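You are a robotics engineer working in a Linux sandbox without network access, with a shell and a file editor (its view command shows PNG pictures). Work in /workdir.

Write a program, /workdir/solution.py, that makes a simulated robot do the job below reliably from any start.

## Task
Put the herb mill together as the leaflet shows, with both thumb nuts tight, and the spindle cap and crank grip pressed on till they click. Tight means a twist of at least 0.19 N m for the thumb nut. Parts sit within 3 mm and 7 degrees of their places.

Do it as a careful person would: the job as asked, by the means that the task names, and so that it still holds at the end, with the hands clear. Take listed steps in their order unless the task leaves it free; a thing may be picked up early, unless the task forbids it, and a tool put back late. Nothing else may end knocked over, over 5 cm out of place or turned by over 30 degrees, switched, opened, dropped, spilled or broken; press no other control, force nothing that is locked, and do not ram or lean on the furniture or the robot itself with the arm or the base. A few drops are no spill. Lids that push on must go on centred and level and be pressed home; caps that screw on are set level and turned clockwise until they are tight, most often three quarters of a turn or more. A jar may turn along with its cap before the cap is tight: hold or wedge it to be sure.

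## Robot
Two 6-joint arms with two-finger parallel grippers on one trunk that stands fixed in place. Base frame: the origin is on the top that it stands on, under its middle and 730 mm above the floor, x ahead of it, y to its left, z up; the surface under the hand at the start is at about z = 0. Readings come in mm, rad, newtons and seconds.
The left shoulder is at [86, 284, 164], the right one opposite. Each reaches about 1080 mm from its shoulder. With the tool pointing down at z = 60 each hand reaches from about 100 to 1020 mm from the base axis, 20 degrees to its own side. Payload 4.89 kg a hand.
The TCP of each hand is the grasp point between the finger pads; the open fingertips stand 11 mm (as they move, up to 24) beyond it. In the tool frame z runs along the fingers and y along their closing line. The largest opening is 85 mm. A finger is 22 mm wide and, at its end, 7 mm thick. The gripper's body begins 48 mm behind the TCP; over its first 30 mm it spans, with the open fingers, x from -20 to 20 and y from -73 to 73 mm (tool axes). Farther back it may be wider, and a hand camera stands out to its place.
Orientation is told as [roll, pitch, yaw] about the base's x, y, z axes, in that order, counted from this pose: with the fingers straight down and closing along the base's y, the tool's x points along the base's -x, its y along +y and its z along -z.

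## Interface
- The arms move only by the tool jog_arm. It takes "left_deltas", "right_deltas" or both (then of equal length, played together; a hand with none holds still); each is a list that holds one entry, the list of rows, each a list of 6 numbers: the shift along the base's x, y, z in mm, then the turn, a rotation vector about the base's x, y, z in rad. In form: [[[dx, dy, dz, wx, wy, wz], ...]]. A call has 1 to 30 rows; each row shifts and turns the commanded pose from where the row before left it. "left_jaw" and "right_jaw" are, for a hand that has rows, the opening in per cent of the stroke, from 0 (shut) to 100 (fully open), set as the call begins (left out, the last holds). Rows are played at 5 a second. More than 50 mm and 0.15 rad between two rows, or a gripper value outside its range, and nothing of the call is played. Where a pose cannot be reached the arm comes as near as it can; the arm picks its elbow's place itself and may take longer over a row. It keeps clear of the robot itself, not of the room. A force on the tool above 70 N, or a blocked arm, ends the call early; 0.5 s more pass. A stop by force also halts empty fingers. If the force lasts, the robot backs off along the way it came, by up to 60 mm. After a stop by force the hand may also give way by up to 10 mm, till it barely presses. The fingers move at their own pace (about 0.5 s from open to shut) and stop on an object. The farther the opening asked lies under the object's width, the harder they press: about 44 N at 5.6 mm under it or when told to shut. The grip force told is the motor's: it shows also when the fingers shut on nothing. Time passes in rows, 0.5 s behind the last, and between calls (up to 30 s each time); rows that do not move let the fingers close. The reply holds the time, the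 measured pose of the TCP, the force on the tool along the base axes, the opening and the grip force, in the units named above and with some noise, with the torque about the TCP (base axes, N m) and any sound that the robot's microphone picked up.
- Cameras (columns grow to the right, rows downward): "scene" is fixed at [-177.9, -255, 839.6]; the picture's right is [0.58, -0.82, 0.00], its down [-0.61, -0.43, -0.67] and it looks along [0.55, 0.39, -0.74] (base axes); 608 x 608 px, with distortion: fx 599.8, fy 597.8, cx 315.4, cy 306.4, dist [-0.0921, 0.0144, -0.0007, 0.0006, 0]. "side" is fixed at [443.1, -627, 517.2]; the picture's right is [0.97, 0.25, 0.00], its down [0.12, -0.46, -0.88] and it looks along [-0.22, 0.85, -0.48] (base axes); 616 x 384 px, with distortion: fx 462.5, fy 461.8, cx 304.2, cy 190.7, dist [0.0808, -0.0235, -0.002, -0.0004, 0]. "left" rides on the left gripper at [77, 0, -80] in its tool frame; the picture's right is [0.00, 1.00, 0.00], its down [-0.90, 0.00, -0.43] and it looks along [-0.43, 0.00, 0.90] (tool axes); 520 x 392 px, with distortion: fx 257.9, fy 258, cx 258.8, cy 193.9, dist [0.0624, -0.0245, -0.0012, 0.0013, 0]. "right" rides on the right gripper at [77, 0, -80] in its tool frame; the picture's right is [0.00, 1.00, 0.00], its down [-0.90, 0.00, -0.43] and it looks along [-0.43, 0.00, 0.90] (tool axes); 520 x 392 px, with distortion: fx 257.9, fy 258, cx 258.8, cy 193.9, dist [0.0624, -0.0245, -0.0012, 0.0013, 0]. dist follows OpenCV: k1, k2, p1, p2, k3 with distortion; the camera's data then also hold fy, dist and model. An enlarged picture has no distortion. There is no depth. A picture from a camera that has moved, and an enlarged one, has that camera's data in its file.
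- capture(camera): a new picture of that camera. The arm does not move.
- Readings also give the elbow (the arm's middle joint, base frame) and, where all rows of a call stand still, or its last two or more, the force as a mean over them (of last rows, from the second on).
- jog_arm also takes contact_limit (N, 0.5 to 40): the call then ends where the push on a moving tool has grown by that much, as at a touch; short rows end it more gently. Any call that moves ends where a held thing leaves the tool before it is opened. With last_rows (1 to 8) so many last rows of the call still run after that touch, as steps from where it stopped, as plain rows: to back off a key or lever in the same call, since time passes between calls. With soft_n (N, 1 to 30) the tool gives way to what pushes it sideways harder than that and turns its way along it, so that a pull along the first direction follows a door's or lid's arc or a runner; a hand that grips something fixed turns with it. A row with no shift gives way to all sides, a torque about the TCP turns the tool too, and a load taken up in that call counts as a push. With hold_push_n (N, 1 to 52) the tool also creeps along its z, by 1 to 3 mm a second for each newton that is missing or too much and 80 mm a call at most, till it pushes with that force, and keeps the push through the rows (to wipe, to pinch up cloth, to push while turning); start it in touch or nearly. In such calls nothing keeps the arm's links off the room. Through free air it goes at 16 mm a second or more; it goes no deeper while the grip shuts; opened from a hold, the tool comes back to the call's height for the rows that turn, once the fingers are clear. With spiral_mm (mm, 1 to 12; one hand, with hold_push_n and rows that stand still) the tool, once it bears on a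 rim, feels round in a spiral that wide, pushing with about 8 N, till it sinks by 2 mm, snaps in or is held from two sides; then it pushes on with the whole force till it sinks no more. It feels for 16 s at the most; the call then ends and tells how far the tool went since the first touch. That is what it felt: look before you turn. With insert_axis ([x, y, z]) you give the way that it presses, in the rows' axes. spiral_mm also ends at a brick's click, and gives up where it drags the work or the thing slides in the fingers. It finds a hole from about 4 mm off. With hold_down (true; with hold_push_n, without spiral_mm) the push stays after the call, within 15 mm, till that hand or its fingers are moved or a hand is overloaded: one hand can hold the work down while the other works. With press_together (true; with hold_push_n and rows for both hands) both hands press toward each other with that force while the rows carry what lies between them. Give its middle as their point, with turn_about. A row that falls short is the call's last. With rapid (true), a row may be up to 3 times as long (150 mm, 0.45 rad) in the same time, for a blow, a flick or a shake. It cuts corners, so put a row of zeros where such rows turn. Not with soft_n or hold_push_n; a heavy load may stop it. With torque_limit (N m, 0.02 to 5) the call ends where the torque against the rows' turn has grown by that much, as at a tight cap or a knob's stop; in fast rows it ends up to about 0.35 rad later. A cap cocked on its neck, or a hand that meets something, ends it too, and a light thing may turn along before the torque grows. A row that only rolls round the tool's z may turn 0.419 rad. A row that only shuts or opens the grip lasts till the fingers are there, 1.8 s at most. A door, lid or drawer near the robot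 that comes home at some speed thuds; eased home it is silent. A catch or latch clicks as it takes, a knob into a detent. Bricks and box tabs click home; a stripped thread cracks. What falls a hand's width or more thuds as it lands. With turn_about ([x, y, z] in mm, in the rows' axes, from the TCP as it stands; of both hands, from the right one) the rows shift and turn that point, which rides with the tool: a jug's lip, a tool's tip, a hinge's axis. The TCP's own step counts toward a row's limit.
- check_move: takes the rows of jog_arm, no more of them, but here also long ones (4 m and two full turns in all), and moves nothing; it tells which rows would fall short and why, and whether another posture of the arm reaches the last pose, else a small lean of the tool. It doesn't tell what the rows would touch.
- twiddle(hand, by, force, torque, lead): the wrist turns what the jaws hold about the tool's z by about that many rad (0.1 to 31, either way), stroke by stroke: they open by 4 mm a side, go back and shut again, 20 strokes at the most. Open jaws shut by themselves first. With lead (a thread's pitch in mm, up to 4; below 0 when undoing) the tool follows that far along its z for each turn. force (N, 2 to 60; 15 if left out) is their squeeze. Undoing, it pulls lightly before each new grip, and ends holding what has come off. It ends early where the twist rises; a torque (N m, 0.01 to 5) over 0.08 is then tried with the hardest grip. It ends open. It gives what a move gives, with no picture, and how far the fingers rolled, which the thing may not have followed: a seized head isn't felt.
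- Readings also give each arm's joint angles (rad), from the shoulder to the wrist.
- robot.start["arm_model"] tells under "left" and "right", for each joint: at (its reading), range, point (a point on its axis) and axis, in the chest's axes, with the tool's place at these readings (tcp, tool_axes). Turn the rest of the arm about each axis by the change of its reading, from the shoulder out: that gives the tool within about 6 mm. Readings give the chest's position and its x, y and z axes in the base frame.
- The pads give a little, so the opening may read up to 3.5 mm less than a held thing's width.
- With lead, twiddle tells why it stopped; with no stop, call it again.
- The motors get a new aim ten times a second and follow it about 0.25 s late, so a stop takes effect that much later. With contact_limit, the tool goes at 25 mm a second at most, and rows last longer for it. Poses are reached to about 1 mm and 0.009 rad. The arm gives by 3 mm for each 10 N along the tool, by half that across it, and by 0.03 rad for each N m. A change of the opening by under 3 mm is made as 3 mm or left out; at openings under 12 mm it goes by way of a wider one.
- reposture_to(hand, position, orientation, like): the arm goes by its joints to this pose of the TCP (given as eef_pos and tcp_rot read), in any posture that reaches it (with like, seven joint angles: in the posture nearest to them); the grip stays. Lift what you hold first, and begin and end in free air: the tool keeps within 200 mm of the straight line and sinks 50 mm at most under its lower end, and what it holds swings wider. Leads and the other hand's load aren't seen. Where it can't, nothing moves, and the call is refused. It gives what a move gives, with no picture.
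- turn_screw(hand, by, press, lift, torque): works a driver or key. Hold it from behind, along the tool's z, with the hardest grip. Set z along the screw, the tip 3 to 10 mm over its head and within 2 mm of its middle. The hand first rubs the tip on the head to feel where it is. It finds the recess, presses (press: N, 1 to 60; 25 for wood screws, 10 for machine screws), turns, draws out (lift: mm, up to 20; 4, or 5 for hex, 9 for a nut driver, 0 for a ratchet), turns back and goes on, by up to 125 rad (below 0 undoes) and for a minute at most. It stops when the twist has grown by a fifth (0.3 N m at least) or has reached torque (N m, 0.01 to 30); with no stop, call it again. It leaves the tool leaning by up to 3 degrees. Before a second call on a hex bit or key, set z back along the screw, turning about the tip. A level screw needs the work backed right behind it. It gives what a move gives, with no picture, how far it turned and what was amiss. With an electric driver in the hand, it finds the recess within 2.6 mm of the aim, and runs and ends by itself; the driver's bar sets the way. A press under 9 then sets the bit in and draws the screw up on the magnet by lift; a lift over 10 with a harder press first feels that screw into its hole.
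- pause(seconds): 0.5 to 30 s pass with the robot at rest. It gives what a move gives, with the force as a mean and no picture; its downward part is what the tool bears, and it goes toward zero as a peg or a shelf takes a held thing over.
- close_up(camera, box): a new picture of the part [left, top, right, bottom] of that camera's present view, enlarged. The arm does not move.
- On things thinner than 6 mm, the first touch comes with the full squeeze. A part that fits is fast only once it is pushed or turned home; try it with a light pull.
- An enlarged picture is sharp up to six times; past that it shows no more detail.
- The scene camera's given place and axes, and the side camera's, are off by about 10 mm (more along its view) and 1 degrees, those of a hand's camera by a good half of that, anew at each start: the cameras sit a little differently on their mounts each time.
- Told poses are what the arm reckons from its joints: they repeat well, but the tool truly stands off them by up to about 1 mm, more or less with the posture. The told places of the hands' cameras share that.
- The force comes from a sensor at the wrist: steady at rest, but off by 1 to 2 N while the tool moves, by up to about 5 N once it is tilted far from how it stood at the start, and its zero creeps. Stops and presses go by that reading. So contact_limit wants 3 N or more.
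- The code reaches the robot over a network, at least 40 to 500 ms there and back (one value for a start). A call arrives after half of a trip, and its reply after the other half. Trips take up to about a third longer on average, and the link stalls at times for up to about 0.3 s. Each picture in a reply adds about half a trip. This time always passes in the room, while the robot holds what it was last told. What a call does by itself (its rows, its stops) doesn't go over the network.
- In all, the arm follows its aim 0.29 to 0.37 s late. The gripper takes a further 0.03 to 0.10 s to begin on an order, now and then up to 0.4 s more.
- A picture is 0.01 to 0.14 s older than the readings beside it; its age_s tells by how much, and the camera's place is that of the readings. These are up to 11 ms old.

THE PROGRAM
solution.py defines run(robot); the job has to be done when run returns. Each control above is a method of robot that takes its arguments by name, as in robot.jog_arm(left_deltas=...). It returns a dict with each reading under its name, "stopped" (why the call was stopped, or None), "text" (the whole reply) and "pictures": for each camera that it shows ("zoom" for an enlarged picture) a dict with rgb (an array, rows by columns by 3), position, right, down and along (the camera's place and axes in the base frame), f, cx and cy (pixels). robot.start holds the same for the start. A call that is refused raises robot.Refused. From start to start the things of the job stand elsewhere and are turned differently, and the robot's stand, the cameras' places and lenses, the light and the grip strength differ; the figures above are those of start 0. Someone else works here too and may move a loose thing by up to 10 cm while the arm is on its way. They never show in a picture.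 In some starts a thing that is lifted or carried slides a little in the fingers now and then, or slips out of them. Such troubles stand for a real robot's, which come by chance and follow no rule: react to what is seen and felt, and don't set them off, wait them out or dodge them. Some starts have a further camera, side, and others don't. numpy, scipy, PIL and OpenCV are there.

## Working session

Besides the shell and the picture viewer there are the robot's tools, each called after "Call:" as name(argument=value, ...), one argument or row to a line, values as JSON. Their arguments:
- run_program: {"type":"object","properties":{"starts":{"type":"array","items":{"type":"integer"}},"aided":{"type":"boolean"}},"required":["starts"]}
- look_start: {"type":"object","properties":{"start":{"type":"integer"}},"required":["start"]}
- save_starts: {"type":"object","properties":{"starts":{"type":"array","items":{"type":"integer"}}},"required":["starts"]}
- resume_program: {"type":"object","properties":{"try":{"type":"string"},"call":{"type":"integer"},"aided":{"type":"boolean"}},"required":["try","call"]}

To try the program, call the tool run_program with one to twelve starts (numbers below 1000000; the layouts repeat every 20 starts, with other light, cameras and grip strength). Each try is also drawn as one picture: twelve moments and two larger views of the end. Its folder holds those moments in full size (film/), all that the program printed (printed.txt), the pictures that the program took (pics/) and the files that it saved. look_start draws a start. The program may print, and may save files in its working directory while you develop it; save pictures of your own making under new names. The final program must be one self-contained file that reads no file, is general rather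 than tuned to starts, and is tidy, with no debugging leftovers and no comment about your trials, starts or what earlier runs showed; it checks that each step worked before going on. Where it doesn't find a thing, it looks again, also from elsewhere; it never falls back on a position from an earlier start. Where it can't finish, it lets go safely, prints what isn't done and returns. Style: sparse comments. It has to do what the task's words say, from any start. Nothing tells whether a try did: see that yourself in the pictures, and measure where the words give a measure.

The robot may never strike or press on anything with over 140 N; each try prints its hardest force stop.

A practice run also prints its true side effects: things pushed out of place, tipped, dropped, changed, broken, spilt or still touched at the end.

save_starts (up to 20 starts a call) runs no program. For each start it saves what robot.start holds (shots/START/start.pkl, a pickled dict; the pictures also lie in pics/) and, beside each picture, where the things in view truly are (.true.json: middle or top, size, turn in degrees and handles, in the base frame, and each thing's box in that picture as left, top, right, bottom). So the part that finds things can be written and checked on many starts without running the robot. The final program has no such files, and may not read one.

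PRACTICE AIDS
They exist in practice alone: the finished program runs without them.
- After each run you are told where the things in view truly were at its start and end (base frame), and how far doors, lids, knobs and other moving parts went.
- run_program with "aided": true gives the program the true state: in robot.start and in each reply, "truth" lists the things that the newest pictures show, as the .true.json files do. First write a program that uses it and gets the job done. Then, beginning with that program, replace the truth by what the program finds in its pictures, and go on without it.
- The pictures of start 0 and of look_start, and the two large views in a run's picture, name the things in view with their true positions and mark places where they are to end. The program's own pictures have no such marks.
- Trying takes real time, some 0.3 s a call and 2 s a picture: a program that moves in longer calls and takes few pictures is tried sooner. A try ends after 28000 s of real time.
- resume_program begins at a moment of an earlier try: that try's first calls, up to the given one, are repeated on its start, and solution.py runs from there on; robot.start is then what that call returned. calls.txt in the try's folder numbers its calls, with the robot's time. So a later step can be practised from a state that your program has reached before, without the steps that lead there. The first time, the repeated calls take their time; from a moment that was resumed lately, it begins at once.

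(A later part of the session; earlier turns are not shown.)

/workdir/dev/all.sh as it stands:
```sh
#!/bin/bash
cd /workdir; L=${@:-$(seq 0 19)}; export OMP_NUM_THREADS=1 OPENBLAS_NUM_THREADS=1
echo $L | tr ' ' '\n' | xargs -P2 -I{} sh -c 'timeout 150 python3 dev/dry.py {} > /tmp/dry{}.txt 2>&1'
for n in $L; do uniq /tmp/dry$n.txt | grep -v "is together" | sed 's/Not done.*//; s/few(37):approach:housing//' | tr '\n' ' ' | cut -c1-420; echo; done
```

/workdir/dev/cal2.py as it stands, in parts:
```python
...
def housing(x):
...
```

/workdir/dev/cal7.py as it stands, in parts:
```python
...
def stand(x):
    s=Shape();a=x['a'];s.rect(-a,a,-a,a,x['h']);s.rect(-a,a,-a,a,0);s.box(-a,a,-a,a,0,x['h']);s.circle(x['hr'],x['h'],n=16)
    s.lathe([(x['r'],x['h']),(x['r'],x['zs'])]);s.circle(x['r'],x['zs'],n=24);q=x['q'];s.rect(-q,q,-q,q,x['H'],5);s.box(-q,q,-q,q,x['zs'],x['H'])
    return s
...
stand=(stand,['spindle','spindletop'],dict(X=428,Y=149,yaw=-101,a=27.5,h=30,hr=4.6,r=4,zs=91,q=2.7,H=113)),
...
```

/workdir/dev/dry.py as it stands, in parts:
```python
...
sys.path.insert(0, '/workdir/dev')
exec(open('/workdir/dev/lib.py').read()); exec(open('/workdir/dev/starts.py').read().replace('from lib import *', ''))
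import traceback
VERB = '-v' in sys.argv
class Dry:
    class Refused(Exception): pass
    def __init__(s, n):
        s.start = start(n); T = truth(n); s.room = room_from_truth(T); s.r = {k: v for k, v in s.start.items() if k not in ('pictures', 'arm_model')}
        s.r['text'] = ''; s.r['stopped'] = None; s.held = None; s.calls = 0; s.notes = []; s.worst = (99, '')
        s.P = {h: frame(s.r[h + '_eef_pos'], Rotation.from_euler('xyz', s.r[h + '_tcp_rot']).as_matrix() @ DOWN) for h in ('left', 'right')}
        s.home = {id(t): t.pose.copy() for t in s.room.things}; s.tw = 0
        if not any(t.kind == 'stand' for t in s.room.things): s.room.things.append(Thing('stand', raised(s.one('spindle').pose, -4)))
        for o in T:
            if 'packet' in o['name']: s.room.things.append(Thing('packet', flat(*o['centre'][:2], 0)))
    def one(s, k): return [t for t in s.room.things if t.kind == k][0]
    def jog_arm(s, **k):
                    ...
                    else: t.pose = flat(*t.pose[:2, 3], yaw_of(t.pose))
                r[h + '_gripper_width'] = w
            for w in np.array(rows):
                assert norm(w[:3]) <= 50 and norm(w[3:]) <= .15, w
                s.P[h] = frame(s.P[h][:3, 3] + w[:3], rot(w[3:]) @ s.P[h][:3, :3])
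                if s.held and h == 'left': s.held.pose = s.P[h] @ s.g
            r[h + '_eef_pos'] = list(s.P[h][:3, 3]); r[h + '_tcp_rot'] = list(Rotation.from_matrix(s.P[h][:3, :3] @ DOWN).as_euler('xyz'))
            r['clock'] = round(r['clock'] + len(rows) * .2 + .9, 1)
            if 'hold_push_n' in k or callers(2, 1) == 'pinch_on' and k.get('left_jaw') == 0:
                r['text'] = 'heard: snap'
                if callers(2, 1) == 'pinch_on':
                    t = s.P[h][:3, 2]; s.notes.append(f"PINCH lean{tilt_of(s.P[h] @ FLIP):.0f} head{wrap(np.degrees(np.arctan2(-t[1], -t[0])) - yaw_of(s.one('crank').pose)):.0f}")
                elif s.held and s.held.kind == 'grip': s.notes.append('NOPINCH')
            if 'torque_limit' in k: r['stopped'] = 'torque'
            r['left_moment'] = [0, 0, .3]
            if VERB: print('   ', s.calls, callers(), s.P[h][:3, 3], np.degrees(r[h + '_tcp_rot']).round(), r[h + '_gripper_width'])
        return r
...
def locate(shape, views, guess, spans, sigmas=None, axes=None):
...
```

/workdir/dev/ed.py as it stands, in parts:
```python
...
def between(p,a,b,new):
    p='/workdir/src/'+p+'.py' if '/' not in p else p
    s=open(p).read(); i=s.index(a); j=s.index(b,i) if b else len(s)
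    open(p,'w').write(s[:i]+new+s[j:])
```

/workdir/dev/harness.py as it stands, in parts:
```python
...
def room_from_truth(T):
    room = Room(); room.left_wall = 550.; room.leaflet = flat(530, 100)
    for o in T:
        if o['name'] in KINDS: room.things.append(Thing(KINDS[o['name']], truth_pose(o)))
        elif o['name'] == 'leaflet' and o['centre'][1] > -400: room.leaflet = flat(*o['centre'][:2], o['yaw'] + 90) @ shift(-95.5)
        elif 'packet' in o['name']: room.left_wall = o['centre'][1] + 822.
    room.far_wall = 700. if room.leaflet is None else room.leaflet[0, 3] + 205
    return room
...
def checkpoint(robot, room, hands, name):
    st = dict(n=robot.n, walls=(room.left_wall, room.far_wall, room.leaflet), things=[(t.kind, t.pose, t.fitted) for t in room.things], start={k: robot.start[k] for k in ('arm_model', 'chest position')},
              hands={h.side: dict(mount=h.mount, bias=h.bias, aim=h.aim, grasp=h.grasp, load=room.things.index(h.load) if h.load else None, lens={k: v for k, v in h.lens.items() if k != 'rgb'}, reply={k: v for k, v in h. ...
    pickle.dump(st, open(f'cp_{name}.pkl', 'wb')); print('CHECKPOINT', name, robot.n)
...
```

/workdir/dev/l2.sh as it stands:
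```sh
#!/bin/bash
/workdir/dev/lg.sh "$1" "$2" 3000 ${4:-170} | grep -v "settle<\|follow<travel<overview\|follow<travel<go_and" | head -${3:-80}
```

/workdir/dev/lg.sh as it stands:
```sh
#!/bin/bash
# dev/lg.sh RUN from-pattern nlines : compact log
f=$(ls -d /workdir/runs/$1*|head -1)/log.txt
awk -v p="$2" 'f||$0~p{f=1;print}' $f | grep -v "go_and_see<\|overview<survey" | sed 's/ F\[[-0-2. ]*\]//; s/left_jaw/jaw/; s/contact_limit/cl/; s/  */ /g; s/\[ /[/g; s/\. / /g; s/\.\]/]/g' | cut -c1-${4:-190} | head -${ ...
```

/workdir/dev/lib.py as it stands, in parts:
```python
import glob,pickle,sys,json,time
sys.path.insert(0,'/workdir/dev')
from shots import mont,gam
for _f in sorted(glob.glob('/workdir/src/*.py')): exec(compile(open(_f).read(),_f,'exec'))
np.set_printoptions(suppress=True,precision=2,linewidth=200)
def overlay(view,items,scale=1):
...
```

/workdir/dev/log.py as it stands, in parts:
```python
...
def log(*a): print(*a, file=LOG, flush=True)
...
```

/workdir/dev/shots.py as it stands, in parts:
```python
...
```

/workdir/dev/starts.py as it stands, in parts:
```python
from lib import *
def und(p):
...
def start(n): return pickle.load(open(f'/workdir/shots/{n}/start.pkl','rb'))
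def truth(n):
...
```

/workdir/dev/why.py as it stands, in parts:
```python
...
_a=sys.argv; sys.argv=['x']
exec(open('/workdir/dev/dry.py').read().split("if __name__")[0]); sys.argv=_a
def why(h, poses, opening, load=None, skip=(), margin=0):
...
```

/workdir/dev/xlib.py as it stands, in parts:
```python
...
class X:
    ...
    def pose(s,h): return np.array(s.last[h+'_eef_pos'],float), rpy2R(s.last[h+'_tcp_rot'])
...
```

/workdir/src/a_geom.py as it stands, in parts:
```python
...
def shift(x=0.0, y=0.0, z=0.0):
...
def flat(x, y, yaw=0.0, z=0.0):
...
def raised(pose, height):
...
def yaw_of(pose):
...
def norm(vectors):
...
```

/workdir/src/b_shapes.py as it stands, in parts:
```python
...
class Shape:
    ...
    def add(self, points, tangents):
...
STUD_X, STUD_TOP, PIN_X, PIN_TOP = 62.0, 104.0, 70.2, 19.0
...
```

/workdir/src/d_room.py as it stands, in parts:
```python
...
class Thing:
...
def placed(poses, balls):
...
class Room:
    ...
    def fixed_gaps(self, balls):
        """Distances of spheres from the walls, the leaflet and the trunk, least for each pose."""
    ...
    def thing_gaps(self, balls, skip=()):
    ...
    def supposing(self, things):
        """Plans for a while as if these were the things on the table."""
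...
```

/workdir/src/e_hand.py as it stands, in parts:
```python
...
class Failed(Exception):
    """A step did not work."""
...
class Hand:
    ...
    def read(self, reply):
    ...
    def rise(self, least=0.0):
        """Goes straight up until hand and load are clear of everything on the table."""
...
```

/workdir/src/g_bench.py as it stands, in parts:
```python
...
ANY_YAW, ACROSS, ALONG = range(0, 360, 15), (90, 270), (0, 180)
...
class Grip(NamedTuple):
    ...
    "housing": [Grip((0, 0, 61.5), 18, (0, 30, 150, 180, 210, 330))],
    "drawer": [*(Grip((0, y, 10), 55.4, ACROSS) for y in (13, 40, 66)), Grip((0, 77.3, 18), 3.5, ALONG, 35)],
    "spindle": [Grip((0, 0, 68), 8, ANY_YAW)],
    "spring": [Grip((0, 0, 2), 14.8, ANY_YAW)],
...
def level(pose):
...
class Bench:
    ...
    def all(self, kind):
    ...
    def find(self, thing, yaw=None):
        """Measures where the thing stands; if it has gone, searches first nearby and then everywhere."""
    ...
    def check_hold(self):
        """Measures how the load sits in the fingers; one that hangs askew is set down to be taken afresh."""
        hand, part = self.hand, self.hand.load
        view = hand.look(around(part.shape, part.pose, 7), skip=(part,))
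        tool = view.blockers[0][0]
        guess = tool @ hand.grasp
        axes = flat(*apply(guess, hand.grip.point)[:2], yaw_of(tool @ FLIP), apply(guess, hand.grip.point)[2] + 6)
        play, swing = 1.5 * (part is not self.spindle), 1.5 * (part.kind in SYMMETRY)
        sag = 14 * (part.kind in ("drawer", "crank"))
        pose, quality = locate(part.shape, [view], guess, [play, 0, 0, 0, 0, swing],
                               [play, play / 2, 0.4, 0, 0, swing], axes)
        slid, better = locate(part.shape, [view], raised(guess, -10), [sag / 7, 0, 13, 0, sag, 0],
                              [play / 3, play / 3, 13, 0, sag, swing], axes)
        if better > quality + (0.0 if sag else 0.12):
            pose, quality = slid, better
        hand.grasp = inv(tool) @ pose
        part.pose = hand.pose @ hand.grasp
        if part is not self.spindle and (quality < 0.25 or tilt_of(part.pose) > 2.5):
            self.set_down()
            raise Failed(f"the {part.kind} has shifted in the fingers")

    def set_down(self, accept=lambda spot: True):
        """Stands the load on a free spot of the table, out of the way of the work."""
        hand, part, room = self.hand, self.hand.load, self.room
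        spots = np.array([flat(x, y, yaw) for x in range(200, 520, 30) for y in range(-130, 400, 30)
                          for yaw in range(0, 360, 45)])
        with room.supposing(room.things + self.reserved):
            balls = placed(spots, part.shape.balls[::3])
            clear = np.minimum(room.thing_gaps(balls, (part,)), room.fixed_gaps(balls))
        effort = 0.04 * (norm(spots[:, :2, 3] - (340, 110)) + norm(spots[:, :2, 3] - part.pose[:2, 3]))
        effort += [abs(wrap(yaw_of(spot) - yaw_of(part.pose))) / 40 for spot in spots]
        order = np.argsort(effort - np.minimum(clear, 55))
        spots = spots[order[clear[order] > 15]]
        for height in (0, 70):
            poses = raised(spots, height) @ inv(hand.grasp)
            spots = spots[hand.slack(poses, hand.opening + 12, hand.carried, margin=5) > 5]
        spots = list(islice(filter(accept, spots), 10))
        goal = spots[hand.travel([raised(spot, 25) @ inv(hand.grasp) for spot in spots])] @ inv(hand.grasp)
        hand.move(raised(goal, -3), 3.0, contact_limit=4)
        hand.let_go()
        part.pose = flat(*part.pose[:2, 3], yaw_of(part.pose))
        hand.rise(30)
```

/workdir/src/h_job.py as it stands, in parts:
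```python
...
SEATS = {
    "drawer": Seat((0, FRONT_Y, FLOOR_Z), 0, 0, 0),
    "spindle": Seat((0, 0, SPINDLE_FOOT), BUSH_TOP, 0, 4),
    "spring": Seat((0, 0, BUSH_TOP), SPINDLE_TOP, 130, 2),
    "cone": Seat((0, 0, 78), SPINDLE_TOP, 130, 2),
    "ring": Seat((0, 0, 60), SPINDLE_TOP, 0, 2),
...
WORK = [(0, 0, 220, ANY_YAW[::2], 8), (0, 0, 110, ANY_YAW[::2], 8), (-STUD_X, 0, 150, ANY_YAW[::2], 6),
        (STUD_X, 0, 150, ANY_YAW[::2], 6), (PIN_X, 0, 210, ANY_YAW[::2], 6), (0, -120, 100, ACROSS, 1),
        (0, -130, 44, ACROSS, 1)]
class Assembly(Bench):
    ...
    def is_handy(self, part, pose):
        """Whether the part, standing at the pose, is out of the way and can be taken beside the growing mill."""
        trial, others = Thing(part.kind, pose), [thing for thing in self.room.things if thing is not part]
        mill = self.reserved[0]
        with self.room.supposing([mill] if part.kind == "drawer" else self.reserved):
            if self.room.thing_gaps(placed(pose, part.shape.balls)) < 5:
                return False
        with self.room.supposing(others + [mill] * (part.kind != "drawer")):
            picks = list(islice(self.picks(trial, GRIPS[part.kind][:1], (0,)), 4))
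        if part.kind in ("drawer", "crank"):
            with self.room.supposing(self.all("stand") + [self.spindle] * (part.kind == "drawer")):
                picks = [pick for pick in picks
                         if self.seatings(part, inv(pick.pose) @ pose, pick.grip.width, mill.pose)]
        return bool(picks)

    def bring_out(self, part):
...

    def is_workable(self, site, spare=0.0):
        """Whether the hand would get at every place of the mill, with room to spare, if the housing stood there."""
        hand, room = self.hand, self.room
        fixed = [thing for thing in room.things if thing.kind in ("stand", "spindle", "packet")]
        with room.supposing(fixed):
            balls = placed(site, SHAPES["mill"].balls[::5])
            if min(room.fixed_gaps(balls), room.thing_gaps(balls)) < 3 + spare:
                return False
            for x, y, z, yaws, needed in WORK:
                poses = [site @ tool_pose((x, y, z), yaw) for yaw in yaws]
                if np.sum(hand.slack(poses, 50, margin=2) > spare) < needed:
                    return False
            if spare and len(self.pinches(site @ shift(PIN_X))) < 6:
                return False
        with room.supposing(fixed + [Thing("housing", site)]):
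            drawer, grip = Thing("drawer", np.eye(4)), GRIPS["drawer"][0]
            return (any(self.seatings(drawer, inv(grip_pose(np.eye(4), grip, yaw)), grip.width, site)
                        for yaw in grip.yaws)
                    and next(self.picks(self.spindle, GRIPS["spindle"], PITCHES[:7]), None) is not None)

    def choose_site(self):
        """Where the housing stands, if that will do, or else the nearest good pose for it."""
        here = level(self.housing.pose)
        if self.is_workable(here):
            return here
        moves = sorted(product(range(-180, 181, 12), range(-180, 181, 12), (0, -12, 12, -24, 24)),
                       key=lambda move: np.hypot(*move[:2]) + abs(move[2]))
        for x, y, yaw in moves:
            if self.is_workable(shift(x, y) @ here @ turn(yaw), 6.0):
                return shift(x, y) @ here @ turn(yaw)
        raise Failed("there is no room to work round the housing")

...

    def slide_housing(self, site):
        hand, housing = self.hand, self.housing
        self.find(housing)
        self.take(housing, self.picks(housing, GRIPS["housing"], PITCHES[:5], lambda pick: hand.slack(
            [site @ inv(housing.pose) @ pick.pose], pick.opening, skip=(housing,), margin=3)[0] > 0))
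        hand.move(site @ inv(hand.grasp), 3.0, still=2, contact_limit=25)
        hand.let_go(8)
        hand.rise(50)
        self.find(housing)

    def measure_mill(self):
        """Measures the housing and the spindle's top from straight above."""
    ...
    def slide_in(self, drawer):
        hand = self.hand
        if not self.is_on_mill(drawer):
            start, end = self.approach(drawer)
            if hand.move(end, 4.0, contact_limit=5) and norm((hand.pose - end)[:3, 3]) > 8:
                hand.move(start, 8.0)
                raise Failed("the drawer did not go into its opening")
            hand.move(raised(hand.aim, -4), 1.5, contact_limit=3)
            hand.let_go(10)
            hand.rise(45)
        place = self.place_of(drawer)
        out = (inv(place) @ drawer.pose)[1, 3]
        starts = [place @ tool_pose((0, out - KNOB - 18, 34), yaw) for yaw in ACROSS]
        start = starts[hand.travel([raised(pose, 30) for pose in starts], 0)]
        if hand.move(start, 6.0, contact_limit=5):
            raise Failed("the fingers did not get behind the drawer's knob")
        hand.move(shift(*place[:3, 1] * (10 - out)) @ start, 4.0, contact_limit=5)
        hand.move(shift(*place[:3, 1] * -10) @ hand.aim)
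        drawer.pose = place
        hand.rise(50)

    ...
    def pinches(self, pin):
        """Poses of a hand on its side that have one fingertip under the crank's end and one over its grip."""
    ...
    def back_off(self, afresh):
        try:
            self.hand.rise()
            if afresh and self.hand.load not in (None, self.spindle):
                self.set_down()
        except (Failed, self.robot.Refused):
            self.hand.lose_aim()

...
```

View /workdir/v/m.png

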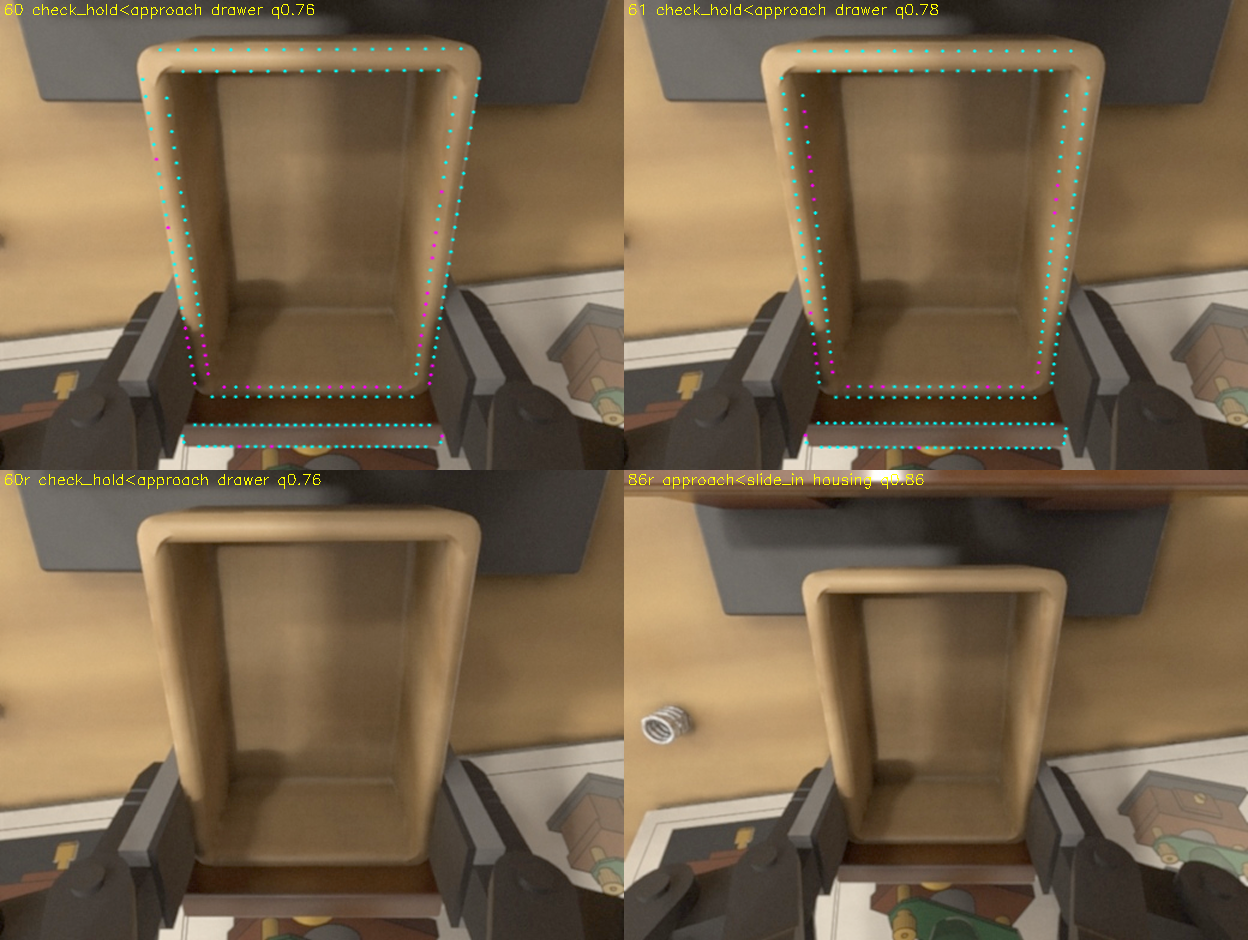

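```bash
cd /workdir && f() { sed -n "$2,$3p" runs/$1/log.txt | grep -v "settle<\|follow<travel<overview\|go_and_see<" | sed 's/ F\[[-0-2. ]*\]//; s/left_jaw/jaw/; s/contact_limit/cl/; s/  */ /g; s/\[ /[/g; s/\. / /g; s/\.\]/]/g' | cut -c1-170; echo; }; f 029_start4 484 545; f 029_start20 338 375;  f 029_start20 650 672; grep -A12 "== slide_housing" runs/029_start20/log.txt | grep "slide_housing<clear_site<run\|TRUTH" | cut -c1-150
```

```text
 fit126 check_hold<approach ring q0.92 d[0 -0 -0 0 0 0] at [323.8 244.3 162.6] yaw -6.6
 fit127 check_hold<approach ring q0.91 d[0 -0 10 0 0 0] at [323.8 244.3 162.6] yaw -6.6
 fit128 approach<slip_on housing q0.94 d[-0.3 -0.4 0 0 0 -0 ] at [324.7 244.7 0 ] yaw 83.5
#432 t729 lower<slip_on<fit l [324.4 243.6 113 ] [-0 -0 83] w48.8 g20 cl=4 
 TRUTH ring [325.0, 244.0, 91.0] yaw -85.0 tilt 0 z [76.0, 106.0]
#433 t730 lower<slip_on<fit l [324.4 243.2 109.7] [-0 -0 83] w48.8 g20 cl=4 
 TRUTH ring [325.0, 244.0, 88.0] yaw -85.0 tilt 0 z [73.0, 103.0]
#434 t732 set_opening<let_go<slip_on l [324.2 243.2 109.7] [-0 -0 83] w60.8 g0 jaw=71.5 
 TRUTH ring [325.0, 245.0, 77.0] yaw -86.0 tilt 5 z [59.0, 95.0]
#435 t733 rise<slip_on<fit l [324.2 243.5 139.9] [-0 -0 83] w60.8 g0 
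== is_seated ring
#437 t735 follow<travel<go_and_see l [325.5 258.8 158.7] [0 0 83] w85.1 g0 jaw=100 
#441 t739 follow<travel<go_and_see l [329.7 289.1 175.3] [0 20 83] w85.1 g0 jaw=100 
 fit129 measure_mill<is_seated housing q0.87 d[-0.1 -0.4 0 0 0 0 ] at [324.7 244.9 0 ] yaw 83.6
 fit130 measure_mill<is_seated spindle q0.73 d[0.1 -0 -0 0.6 -0.6 0.7] at [324.8 245 48 ] yaw 83.8
 fit131 is_seated<fit ring q0.83 d[0.6 0.1 1.5 -1.2 0.4 0 ] at [324.7 245.5 61.5] yaw 83.6
 fit132 is_seated<fit ring q0.98 d[-1 -0.7 -26.9 -3.1 4 0 ] at [325.3 243.9 62.1] yaw 83.6
 -> False
== slip_on ring
#447 t745 follow<travel<go_and_see l [329.9 289.3 144.5] [0 20 83] w85.1 g0 jaw=100 
 fit133 inspect<see ring q0.98 d[0.3 0.1 -0 0 0 0 ] at [325.2 244.2 62.1] yaw 83.6
== bring_out ring
#451 t750 follow<take<lift l [323.4 250.8 124 ] [-3 19 83] w66.4 g0 jaw=77.6 
 fit134 take<lift ring q0.97 d[-0.2 -0 0 -0 0 -0 ] at [325.2 244 62.1] yaw 83.6
#453 t752 take<lift<bring_out l [323.8 250.8 98.4] [-3 19 83] w66.4 g0 cl=7 
#454 t755 set_opening<take<lift l [323.7 250.9 98.4] [-3 19 83] w48.8 g20 jaw=0 
#455 t757 rise<lift<bring_out l [323.6 250.7 202.2] [-3 19 83] w48.8 g21 
 TRUTH ring [324.0, 245.0, 180.0] yaw -85.0 tilt 4 z [163.0, 198.0]
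 fit135 check_hold<lift ring q0.92 d[0.1 0 -0.4 0 0 0 ] at [324.7 244.2 165.3] yaw 83.6
 fit136 check_hold<lift ring q0.92 d[-0.5 -0.5 9.6 0 0 0 ] at [324.7 244.2 165.2] yaw 83.6
== set_down 
#458 t762 follow<travel<set_down l [260 84 63] [-0 15 90] w48.8 g21 
 TRUTH ring [260.0, 80.0, 41.0] yaw -79.0 tilt 1 z [25.0, 56.0]
#459 t765 set_down<check_hold<lift l [260 83.6 37.5] [-0 15 90] w48.8 g21 cl=4 stopped in row 10 (left hand): TOUCH
 TRUTH ring [260.0, 79.0, 15.0] yaw -79.0 tilt 0 z [0.0, 31.0]
#460 t767 set_opening<let_go<set_down l [260 83.6 37.6] [-0 15 90] w60.8 g0 jaw=71.5 
#461 t769 rise<set_down<check_hold l [259.9 84.1 67.6] [-0 15 90] w60.8 g0 
!! bring_out: the ring has shifted in the fingers
!! slip_on: the ring has shifted in the fingers
#462 t770 rise<back_off<fit l [260 84 67.5] [-0 15 90] w60.8 g0 
== slip_on ring
#464 t772 follow<travel<go_and_see l [260.6 124.8 79 ] [-0 20 90] w85.1 g0 jaw=100 
 fit137 inspect<see ring q0.99 d[0 -0.1 0 0 0 0 ] at [260.1 79.7 0 ] yaw 89.9
#468 t777 follow<take<lift l [259.7 79.9 62.2] [-0 0 90] w66.4 g0 jaw=77.6 
 fit138 take<lift ring q0.92 d[0.1 -0.3 0 0 0 0 ] at [260.4 79.8 0 ] yaw 89.9
#470 t779 take<lift<fetch l [260.4 79.9 37.4] [-0 0 90] w66.4 g0 cl=7 
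#471 t781 set_opening<take<lift l [260.3 80.1 37.4] [-0 0 90] w48.8 g21 jaw=0 
#472 t783 rise<lift<fetch l [260.1 80.2 76.8] [-0 0 90] w48.8 g21 
 TRUTH ring [261.0, 80.0, 55.0] yaw -79.0 tilt 0 z [40.0, 70.0]
 fit139 check_hold<lift ring q0.92 d[0.7 0 -0.2 0 0 0 ] at [260.1 80 39.2] yaw 89.9
 fit140 check_hold<lift ring q0.92 d[0.7 0 9.8 0 0 0 ] at [260.1 80 39.2] yaw 89.9
#475 t787 follow<travel<approach l [324.6 244.8 200.4] [-0 0 84] w48.8 g21 
 fit141 check_hold<approach ring q0.95 d[0 0 -0 0 0 0] at [324.6 245.2 162.7] yaw 83.5
 fit142 check_hold<approach ring q0.95 d[0 0 10 0 0 0] at [324.6 245.2 162.7] yaw 83.5
 fit143 approach<slip_on housing q0.93 d[-0.2 -0 0 0 0 -0 ] at [324.8 244.7 0 ] yaw 83.6

 fit94 is_seated<fit ring q0.86 d[0.4 0.2 -28.5 -0 0.3 0 ] at [372.7 120.9 60.5] yaw 104.6
 -> True
== slip_on hopper
#315 t474 follow<travel<go_and_see l [384.6 -118.8 160.8] [-0 -0 -162] w85.2 g0 jaw=100 
 fit95 inspect<see hopper q0.85 d[-1.1 -0.5 0 0 0 0 ] at [459.3 -94.9 0 ] yaw 92.9
#319 t478 follow<take<lift l [458.9 -96.2 71.3] [-0 -0 -162] w76.3 g0 jaw=89.4 
 fit96 take<lift hopper q0.84 d[-0.3 0.7 0 0 0 0.1] at [458.7 -95.2 0 ] yaw 92.9
#321 t480 take<lift<fetch l [458.7 -96.2 38.2] [-0 -0 -162] w76.3 g0 cl=7 
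#325 t486 set_opening<take<lift l [459.1 -95.4 38.1] [-0 -0 -162] w57.7 g31 jaw=0 
#326 t488 rise<lift<fetch l [459 -95.7 77.8] [0 0 -162] w20.1 g3 stopped in row 4 (left hand): the held thing left the tool; the commanded pose is now the measured one
!! slip_on: the hopper slipped out of the fingers
#327 t489 rise<back_off<fit l [459 -95.8 77.8] [0 0 -162] w0.0 g21 
== slip_on hopper
#330 t495 overview<find<fetch l [459 -131.8 194.8] [0 25 -90] w85.2 g0 
 candidates hopper 0.88@459,-95 0.18@457,-56 0.17@462,-134 0.16@465,-155
#336 t503 follow<travel<go_and_see l [393.1 -134.1 163.2] [0 0 -150] w85.2 g0 jaw=100 
 fit98 inspect<see hopper q0.85 d[-0.6 -0.2 0 0 0 0.2] at [459.5 -95.9 0 ] yaw 92.9
#340 t507 follow<take<lift l [459.8 -96.4 72.7] [-0 -0 -147] w76.3 g0 jaw=89.4 
 fit99 take<lift hopper q0.83 d[-0.1 0.7 0 0 0 -0 ] at [458.8 -96.1 0 ] yaw 92.9
#342 t510 take<lift<fetch l [460.1 -96.3 38.9] [-0 -0 -147] w76.3 g0 cl=7 
#345 t514 set_opening<take<lift l [459.8 -95.9 39.4] [0 0 -147] w60.1 g31 jaw=0 
#346 t516 rise<lift<fetch l [459.5 -96 78.6] [0 0 -147] w60.1 g30 
 TRUTH hopper [459.0, -96.0, 61.0] yaw -87.0 tilt 0 z [39.0, 82.0]
 fit100 check_hold<lift hopper q0.85 d[-0.4 0.5 0.3 -0 -0 0 ] at [459 -96.9 40 ] yaw 93.1
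 fit101 check_hold<lift hopper q0.85 d[-0.3 0.5 10.4 -0 -0 0 ] at [459.1 -96.8 40 ] yaw 93.1
#349 t521 follow<travel<approach l [373.6 121.1 202.5] [0 0 -136] w60.1 g30 
 TRUTH hopper [373.0, 121.0, 184.0] yaw -76.0 tilt 0 z [163.0, 205.0]
 fit102 check_hold<approach hopper q0.86 d[0 0 -0 -0 0 -0] at [373.2 120.2 163.5] yaw 104.4
 fit103 check_hold<approach hopper q0.86 d[0 -0 10 0 -0 0] at [373.2 120.2 163.5] yaw 104.4
 fit104 approach<slip_on housing q0.56 d[0.3 -0.9 0 0 0 -0.3] at [373.7 121.1 0 ] yaw 104.3

== pinch_on grip
== slip_on grip
#570 t1063 follow<travel<go_and_see l [286.6 -201.8 88.1] [0 0 -55] w85.2 g0 jaw=100 
 fit142 inspect<see grip q0.66 d[0.1 -0.6 0 0 0 0 ] at [243.3 -138.9 0 ] yaw 0.0
#574 t1067 follow<take<lift l [243 -138.9 66.5] [0 -0 -60] w41.9 g0 jaw=49.4 
 fit143 take<lift grip q0.41 d[-0.2 0.3 0 0 0 0 ] at [243.1 -138.6 0 ] yaw 0.0
#576 t1070 take<lift<fetch l [242.8 -138.8 33.6] [0 -0 -60] w41.9 g0 cl=7 
 TRUTH grip [227.0, -114.0, 16.0] yaw 58.0 tilt 0 z [0.0, 31.0]
#577 t1071 set_opening<take<lift l [242.8 -138.9 33.8] [0 -0 -60] w0.0 g24 jaw=0 
#578 t1073 set_opening<take<lift l [242.8 -138.8 33.7] [0 -0 -60] w41.5 g0 jaw=49.4 
!! slip_on: the fingers did not close on the grip
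!! pinch_on: the fingers did not close on the grip
#579 t1074 rise<back_off<fit l [242.9 -139 42.1] [0 -0 -60] w41.5 g0 
== pinch_on grip
== slip_on grip
#581 t1076 follow<travel<go_and_see l [281.3 -205.2 88.5] [0 -0 -60] w85.2 g0 jaw=100 
 fit144 inspect<see grip q0.05 d[6 5.2 0 0 0 0 ] at [249.3 -133.7 0 ] yaw 0.0
#586 t1082 overview<find<fetch l [248.6 -169.7 195.5] [-0 25 -90] w85.2 g0 
 candidates grip 0.80@228,-113 0.25@330,-251 0.23@75,6 0.15@69,-45
#592 t1088 follow<travel<go_and_see l [265.3 -179.1 88.3] [-0 0 -60] w85.2 g0 jaw=100 

#93 t149 slide_housing<clear_site<run l [379.4 121.9  86.1] [  0.  -1. -29.] w18.0 g30 F[7. 1. 0.]  contact_limit=25 
      TRUTH housing [394.0, 123.0, 52.0] yaw 103.0 tilt 0 z [0.0, 104.0]
#131 t196 slide_housing<clear_site<run l [372.2 121.2  86. ] [  0.  -0. -65.] w17.7 g31 F[6. 1. 0.]  contact_limit=25 
      TRUTH housing [385.0, 124.0, 52.0] yaw 105.0 tilt 0 z [0.0, 104.0]
```

```bash
cd /workdir
cat dev/harness.py | head -70; python3 - <<'EOF'
import sys
sys.path.insert(0,'/workdir/dev')
exec(open('/workdir/dev/lib.py').read()); exec(open('/workdir/dev/starts.py').read().replace('from lib import *', ''))
for n in range(20):
    T=truth(n); r=room_from_truth(T); s=start(n)
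    H=[t for t in r.things if t.kind=='housing'][0]; S=[t for t in r.things if t.kind=='spindle'][0]
    P=np.array([t.pose[:2,3] for t in r.things])
    print(n, 'sh',np.round(np.add(s['arm_model']['left']['point'][0], s['chest position'])), 'walls',r.left_wall,round(r.far_wall),'leaf',r.leaflet[:2,3].round(),'H',H.pose[:2,3].round(),round(yaw_of(H.pose)),'S',S.pose[:2,3].round(),'box',P.min(0).round(),P.max(0).round())
EOF
```

```text
# ---- dev harness
import pickle, time, os, sys
np.set_printoptions(suppress=True, precision=2, linewidth=200)
KINDS = {'mill housing': 'housing', 'catch drawer': 'drawer', 'spindle stand': 'stand', 'spindle': 'spindle', 'burr spring': 'spring', 'cone burr': 'cone', 'ring burr': 'ring', 'hopper': 'hopper', 'thumb nut': 'nut', 'crank': 'crank', 'spindle cap': 'cap', 'crank grip': 'grip'}
OFFS = {'housing': (0, 12.5), 'drawer': (0, -27), 'crank': (-34, 0)}
KNOWN = ('clock', 'left_', 'right_', 'chest', 'left joints', 'right joints', 'hardest press', 'stops so far')
class Proxy:
    def __init__(s, robot, n=0):
        s._r = robot; s.n = n; s.start = dict(robot.start); s.Refused = robot.Refused; s.truth = robot.start.get('truth'); s.shots = []; s.last = robot.start
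    def __getattr__(s, name):
        f = getattr(s._r, name)
        def call(**k):
            s.n += 1; r = f(**k)
            if r.get('truth'): s.truth = r['truth']
            if 'clock' in r and 'left_eef_pos' in r: s.last = r
            x = ' | '.join(x for x in r['text'].split('\n') if x.strip() and not x.startswith(KNOWN))
            if x and name not in ('capture', 'close_up', 'check_move'): print(f'   [{s.n} {name}] ' + x.replace('the force on the tool changed by as much as was asked; the commanded pose now lies on the row\'s line, as far along as the tool got', 'TOUCH')[:420])
            return r
        return call
def truth_pose(o):
    k = KINDS[o['name']]
    return flat(*o['centre'][:2], o.get('yaw', 0)) @ shift(*OFFS.get(k, (0, 0)), SPINDLE_IN_STAND if k == 'spindle' else 0)
def room_from_truth(T):
    room = Room(); room.left_wall = 550.; room.leaflet = flat(530, 100)
    for o in T:
        if o['name'] in KINDS: room.things.append(Thing(KINDS[o['name']], truth_pose(o)))
        elif o['name'] == 'leaflet' and o['centre'][1] > -400: room.leaflet = flat(*o['centre'][:2], o['yaw'] + 90) @ shift(-95.5)
        elif 'packet' in o['name']: room.left_wall = o['centre'][1] + 822.
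    room.far_wall = 700. if room.leaflet is None else room.leaflet[0, 3] + 205
    return room
def six(p): return np.r_[p[:3, 3], np.degrees(rotvec(p))]
def rep(h, tag=''):
    print(f"{tag} #{h.robot.n} t{h.reply['clock']} p{h.pose[:3,3]} r{np.degrees(rotvec(h.pose@FLIP))} F{h.force} M{h.moment} w{h.reply[h.side+'_gripper_width']} g{h.reply[h.side+'_grip_force']}")
def keep(h, view, tag, items=()):
    h.robot.shots.append(dict(tag=tag, cam=h.side, rgb=view.rgb, f=view.focal, cx=view.centre[0], cy=view.centre[1], pose=view.pose, tool=view.tool, opening=h.opening, items=[(t.kind, t.pose) for t in items], n=h.robot.n))
def flush(robot):
    pickle.dump(robot.shots, open('shots.pkl', 'wb'))
def checkpoint(robot, room, hands, name):
    st = dict(n=robot.n, walls=(room.left_wall, room.far_wall, room.leaflet), things=[(t.kind, t.pose, t.fitted) for t in room.things], start={k: robot.start[k] for k in ('arm_model', 'chest position')},
              hands={h.side: dict(mount=h.mount, bias=h.bias, aim=h.aim, grasp=h.grasp, load=room.things.index(h.load) if h.load else None, lens={k: v for k, v in h.lens.items() if k != 'rgb'}, reply={k: v for k, v in h.reply.items() if k not in ('pictures', 'truth')}) for h in hands})
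    pickle.dump(st, open(f'cp_{name}.pkl', 'wb')); print('CHECKPOINT', name, robot.n)
def restore(robot, path):
    st = pickle.load(open(path, 'rb')); robot = Proxy(robot, st['n']); room = Room()
    room.left_wall, room.far_wall, room.leaflet = st['walls']
    for k, p, f in st['things']:
        room.things.append(Thing(k, p)); room.things[-1].fitted = f
    hands = []
    for side, d in st['hands'].items():
        robot.start = {**d['reply'], **st['start'], 'pictures': {side: d['lens']}}
        h = Hand(robot, side, room); h.mount, h.bias, h.aim, h.grasp = d['mount'], d['bias'], d['aim'], d['grasp']
        h.rests = 0; h.load = None if d['load'] is None else room.things[d['load']]; hands.append(h)
    hands[0].other, hands[1].other = hands[1], hands[0]
    return robot, room, hands
def begin(robot):
    robot = Proxy(robot); room = room_from_truth(robot.truth)
    hands = [Hand(robot, s, room) for s in ('left', 'right')]
    hands[0].other, hands[1].other = hands[1], hands[0]
    return robot, room, hands
def first(room, kind, k=0): return [t for t in room.things if t.kind == kind][k]
def why(h, pose, opening=85, load=None, skip=()):
    poses = np.array([pose]); links, limits, _ = h.arm.solve(poses); hand = placed(poses, hand_balls(opening))
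    mv = np.concatenate([links[:, 4:], hand], 1)
    print('WHY', pose[:3, 3], 'limits', limits, 'self', gaps_between(hand, links[:, :30]), 'table', (hand[..., 2] - hand[..., 3]).min(), 'fixed', h.room.fixed_gaps(mv), 'trunk', (MOUNTING.gaps(mv[0,:,:3])-mv[0,:,3]).min(), 'other', gaps_between(mv, h.other.balls()), 'links', h.room.thing_gaps(links[:, 4:], skip), 'things', h.room.thing_gaps(hand, skip))
0 sh [ 60. 420. 164.] walls 600.0 723 leaf [518. 171.] H [403. 120.] 97 S [361. 318.] box [ 184. -139.] [459. 456.]
1 sh [ 60. 420. 164.] walls 550.0 735 leaf [530.  84.] H [409.  94.] -153 S [427. 273.] box [ 133. -190.] [566. 392.]
2 sh [ 60. 420. 164.] walls 550.0 738 leaf [532. 100.] H [268. 119.] 27 S [428. 149.] box [ 103. -146.] [479. 423.]
3 sh [ 60. 420. 164.] walls 550.0 644 leaf [438. 115.] H [235. 187.] -113 S [375. 211.] box [  54. -146.] [375. 441.]
4 sh [ 60. 420. 164.] walls 700.0 687 leaf [482. 285.] H [358. 254.] 90 S [376. 433.] box [ 2. -7.] [480. 550.]
5 sh [ 60. 420. 164.] walls 550.0 733 leaf [528.  36.] H [390. 100.] -90 S [453. 248.] box [ 126. -209.] [453. 294.]
6 sh [ 60. 420. 164.] walls 600.0 729 leaf [524. 163.] H [355. 178.] -94 S [364. 327.] box [ 130. -159.] [501. 415.]
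7 sh [ 60. 420. 164.] walls 550.0 740 leaf [536. 146.] H [352.  84.] -97 S [435. 302.] box [  92. -174.] [440. 421.]
8 sh [ 60. 420. 164.] walls 550.0 725 leaf [520. 129.] H [411.  32.] -87 S [340. 163.] box [ 166. -193.] [566. 387.]
9 sh [ 60. 420. 164.] walls 550.0 742 leaf [538. 120.] H [408.  62.] 157 S [359. 292.] box [ 180. -196.] [567. 427.]
10 sh [ 60. 420. 164.] walls 550.0 740 leaf [535.  44.] H [350. 100.] 82 S [403. 243.] box [ 190. -200.] [506. 435.]
11 sh [ 60. 420. 164.] walls 550.0 720 leaf [515.  96.] H [353. 121.] -16 S [411. 244.] box [  94. -174.] [475. 401.]
12 sh [ 60. 420. 164.] walls 550.0 744 leaf [540.  79.] H [345.  88.] -74 S [473. 260.] box [ 117. -177.] [489. 434.]
13 sh [ 60. 420. 164.] walls 550.0 740 leaf [536. 109.] H [139. 116.] 167 S [381. 314.] box [ 139. -172.] [478. 457.]
14 sh [ 60. 420. 164.] walls 550.0 738 leaf [534. 100.] H [367. 100.] 34 S [412. 307.] box [ 136. -140.] [544. 404.]
15 sh [ 60. 420. 164.] walls 550.0 742 leaf [537. -34.] H [390.   7.] -175 S [533. 251.] box [  96. -166.] [640. 352.]
16 sh [ 60. 420. 164.] walls 600.0 735 leaf [530.  48.] H [398. 161.] -90 S [410. 289.] box [ 116. -133.] [410. 381.]
17 sh [ 60. 420. 164.] walls 600.0 682 leaf [477. 153.] H [326. 170.] -92 S [405. 310.] box [ 84. -84.] [468. 510.]
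18 sh [ 60. 420. 164.] walls 650.0 743 leaf [538. 203.] H [187. 249.] 20 S [416. 350.] box [156.  14.] [452. 562.]
19 sh [ 60. 420. 164.] walls 650.0 744 leaf [538. 235.] H [249. 199.] -37 S [463. 376.] box [ 103. -105.] [506. 551.]
```

```bash
cd /workdir && cat > /tmp/e.py <<'EOF'
import sys
sys.path.insert(0,'/workdir/dev'); from ed import *
sub('g_bench',
("""    "drawer": [*(Grip((0, y, 10), 55.4, ACROSS) for y in (13, 40, 66)), Grip((0, 77.3, 18), 3.5, ALONG, 35)],
""", """    "drawer": [Grip((0, 13, 10), 55.4, ACROSS, 0), Grip((0, 40, 10), 55.4, ACROSS), Grip((0, 66, 10), 55.4, ACROSS),
               Grip((0, 77.3, 18), 3.5, ALONG, 35)],
"""),
("""        slid, better = locate(part.shape, [view], raised(guess, -10), [sag / 7, 0, 13, 0, sag, 0],
                              [play / 3, play / 3, 13, 0, sag, swing], axes)
        if better > quality + (0.0 if sag else 0.12):
""", """        slid, better = locate(part.shape, [view], raised(guess, -10), [sag / 14, 0, 13, 0, sag, 0],
                              [play / 3, play / 3, 13, 0, sag, swing], axes)
        if better > quality + 0.1:
"""),
("""        spots = list(islice(filter(accept, spots), 10))
""", """        spots = [*islice(filter(accept, spots), 10), *spots[:60:2]]
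"""),
("""        hand = self.hand
        for pick in islice(picks, 25):
""", """        hand = self.hand
        assert hand.load is None
        for pick in islice(picks, 25):
"""))
sub('h_job',
("""        mill = self.reserved[0]
        with self.room.supposing([mill] if part.kind == "drawer" else self.reserved):
""", """        mill = self.reserved[0]
        with self.room.supposing(self.reserved[:-1] if part.kind == "drawer" else self.reserved):
"""),
("""            if spare and len(self.pinches(site @ shift(PIN_X))) < 6:
                return False
""", ""),
("""                hand.move(start, 8.0)
                raise Failed("the drawer did not go into its opening")
""", """                hand.move(start, 8.0)
                hand.rise(30)
                self.set_down()
                self.measure_mill()
                raise Failed("the drawer did not go into its opening")
"""),
("""            if afresh and self.hand.load not in (None, self.spindle):
""", """            if self.hand.load not in (None, self.spindle) and (afresh or not self.housing.fast):
"""))
between('h_job', "    def choose_site(self):", "    def slide_housing(", '''    def track(self, site):
        """The housing at places along the way from where it stands to the site."""
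        way = (site - level(self.housing.pose))[:3, 3]
        return [Thing("housing", shift(*-way * share) @ site) for share in np.linspace(0, 1, int(norm(way) / 25) + 2)]

    def choose_site(self):
        """Where the housing stands, if that will do, or else the nearest good place for it."""
        here, best = level(self.housing.pose), None
        if self.is_workable(here):
            return here
        for move in sorted(product(range(-300, 301, 12), repeat=2), key=norm):
            site = shift(*move) @ here
            if best is not None and norm((site - here)[:2, 3]) > norm((best - here)[:2, 3]) + 100:
                break
            if self.is_workable(site, 6.0) and all(self.is_open(thing, 3.0) for thing in self.track(site)[:-1]):
                best = site if best is None else best
                with self.room.supposing(self.standing()):
                    if len(self.pinches(site @ shift(PIN_X))) > 5:
                        return site
        if best is None:
            raise Failed("there is no room to work round the housing")
        return best

    def clear_site(self):
        """Moves aside the parts that are in the way or hard to get at, and shifts the housing if it must."""
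        if self.hand.load:
            self.set_down()
        if not self.stand.known:
            self.find(self.stand)
        self.find(self.housing)
        self.measure_mill()
        site = self.choose_site()
        stays = np.allclose(site, level(self.housing.pose))
        self.reserved = [Thing("mill", site), *([] if stays else self.track(site)), Thing("way", site)]
        for part in self.room.things:
            if part.kind in SEATS and part is not self.spindle:
                if not part.known:
                    self.find(part)
                for _ in range(3):
                    if not self.is_handy(part, part.pose):
                        self.find(part)
                        self.bring_out(part)
        if stays:
            return True
        self.slide_housing(site)
        return self.is_workable(level(self.housing.pose)) and self.clear_site()

''')
between('h_job', "    def is_workable(self", "            for x, y, z, yaws, needed in WORK:", '''    def standing(self):
        """The things that cannot be moved out of the way."""
        return [thing for thing in self.things if thing.kind in ("stand", "spindle", "packet")]

    def is_open(self, thing, spare):
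        balls = placed(thing.pose, thing.shape.balls[::5])
        with self.room.supposing(self.standing()):
            return min(self.room.fixed_gaps(balls), self.room.thing_gaps(balls)) > spare

    def is_workable(self, site, spare=0.0):
        """Whether the hand would get at every place of the mill, with room to spare, if the housing stood there."""
        hand, room, fixed = self.hand, self.room, self.standing()
        if not self.is_open(Thing("mill", site), 3 + spare):
            return False
        with room.supposing(fixed):
''')
sub('h_job', ("""            if self.hand.load not in (None, self.spindle) and (afresh or not self.housing.fast):
""", """            if afresh and self.hand.load not in (None, self.spindle):
"""))
sub('/workdir/dev/dry.py', ("""        s.start = start(n); T = truth(n); s.room""", """        seed = n; n = n % 20; s.start = start(n); T = truth(n); s.room"""),
("""    def one(s, k)""", """        if seed >= 20: scatter(s.room, np.random.default_rng(seed))
    def one(s, k)"""),
("class Dry:", """def scatter(room, rng):
    old = room.things; room.things = [t for t in old if t.kind == 'packet']; ly = room.leaflet[1, 3]
    order = ['housing', 'stand', 'drawer', 'hopper', 'crank', 'ring', 'cone', 'grip', 'nut', 'cap', 'spring']
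    for t in sorted([t for t in old if t.kind in order], key=lambda t: order.index(t.kind)):
        for k in range(5000):
            box = dict(housing=((130, ly - 100), (420, ly + 110)), stand=((340, ly + 30), (540, ly + 290))).get(t.kind, ((30, room.left_wall - 760), (570, room.left_wall - 95)))
            t.pose = flat(*rng.uniform(*box), rng.uniform(-180, 180)); b = placed(t.pose, t.shape.balls); d = norm(b[:, :2] - (60, 420))
            if room.thing_gaps(b) > 28 and room.fixed_gaps(b) > 30 and d.min() > 120 and d.max() < 760 and norm(b[:, :2]).min() > 110 and (t.kind != 'stand' or room.fixed_gaps(b) > 45): break
        room.things.append(t)
        if t.kind == 'stand': room.things.append(Thing('spindle', raised(t.pose, 4)))
class Dry:"""))
EOF
python3 /tmp/e.py; python3 - <<'EOF'
import sys
sys.argv=['x']; exec(open('/workdir/dev/dry.py').read().split("if __name__")[0])
G=[]
for n in range(20):
    r=Dry(n).room
    for t in r.things:
        if t.kind in ('packet','spindle'): continue
        b=placed(t.pose,t.shape.balls); d=norm(b[:,:2]-(60,420))
        G.append((r.thing_gaps(b,[t]+[u for u in r.things if u.kind=='spindle']), r.fixed_gaps(b), d.min(), -d.max(), norm(b[:,:2]).min()))
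G=np.sort(np.array(G),0); print(G[[0,2,5,10,20,40]].round())
EOF
dev/all.sh 0 3 4 13
```

```text
[[   9.   22.   92. -852.   89.]
 [  15.   24.  120. -784.   99.]
 [  17.   25.  126. -760.  101.]
 [  23.   30.  153. -703.  126.]
 [  25.   36.  208. -669.  166.]
 [  30.   55.  259. -607.  203.]]
--- 0 The nut took a twist of 0.30 N m.    clock 531 calls 246 cpu 23 site[-43.  42.   0.] out:nut>350,-100 pitch:cone:25 out:cone>200,200 PINCH lean78 head-50 

--- 3 The nut took a twist of 0.30 N m.    clock 617 calls 278 cpu 26 site[ 84. 140.   0.] pitch:drawer:35 out:drawer>200,-100 out:nut>320,290 pitch:nut:25 out:nut>320,380 pitch:cone:45 out:cone>470,-130 pitch:housing:15 out:crank>260,200 PINCH lean90 head20 

--- 4 The nut took a twist of 0.30 N m.    clock 676 calls 291 cpu 34 site[-60.  24.   0.] slow:choose_site::10 out:crank>200,50 pitch:drawer:35 out:drawer>200,140 pitch:cone:25 out:cone>230,-40 out:cap>500,-70 pitch:spring:15 out:spring>200,-130 pitch:grip:15 out:grip>290,-10 PINCH lean78 head0 

--- 13 The nut took a twist of 0.30 N m.    clock 587 calls 268 cpu 22 site[-91. 127.   0.] pitch:ring:35 out:ring>320,170 pitch:drawer:35 out:drawer>290,260 pitch:cone:35 out:cone>410,200 out:spring>350,-70 pitch:housing:25 PINCH lean90 head-120 
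```

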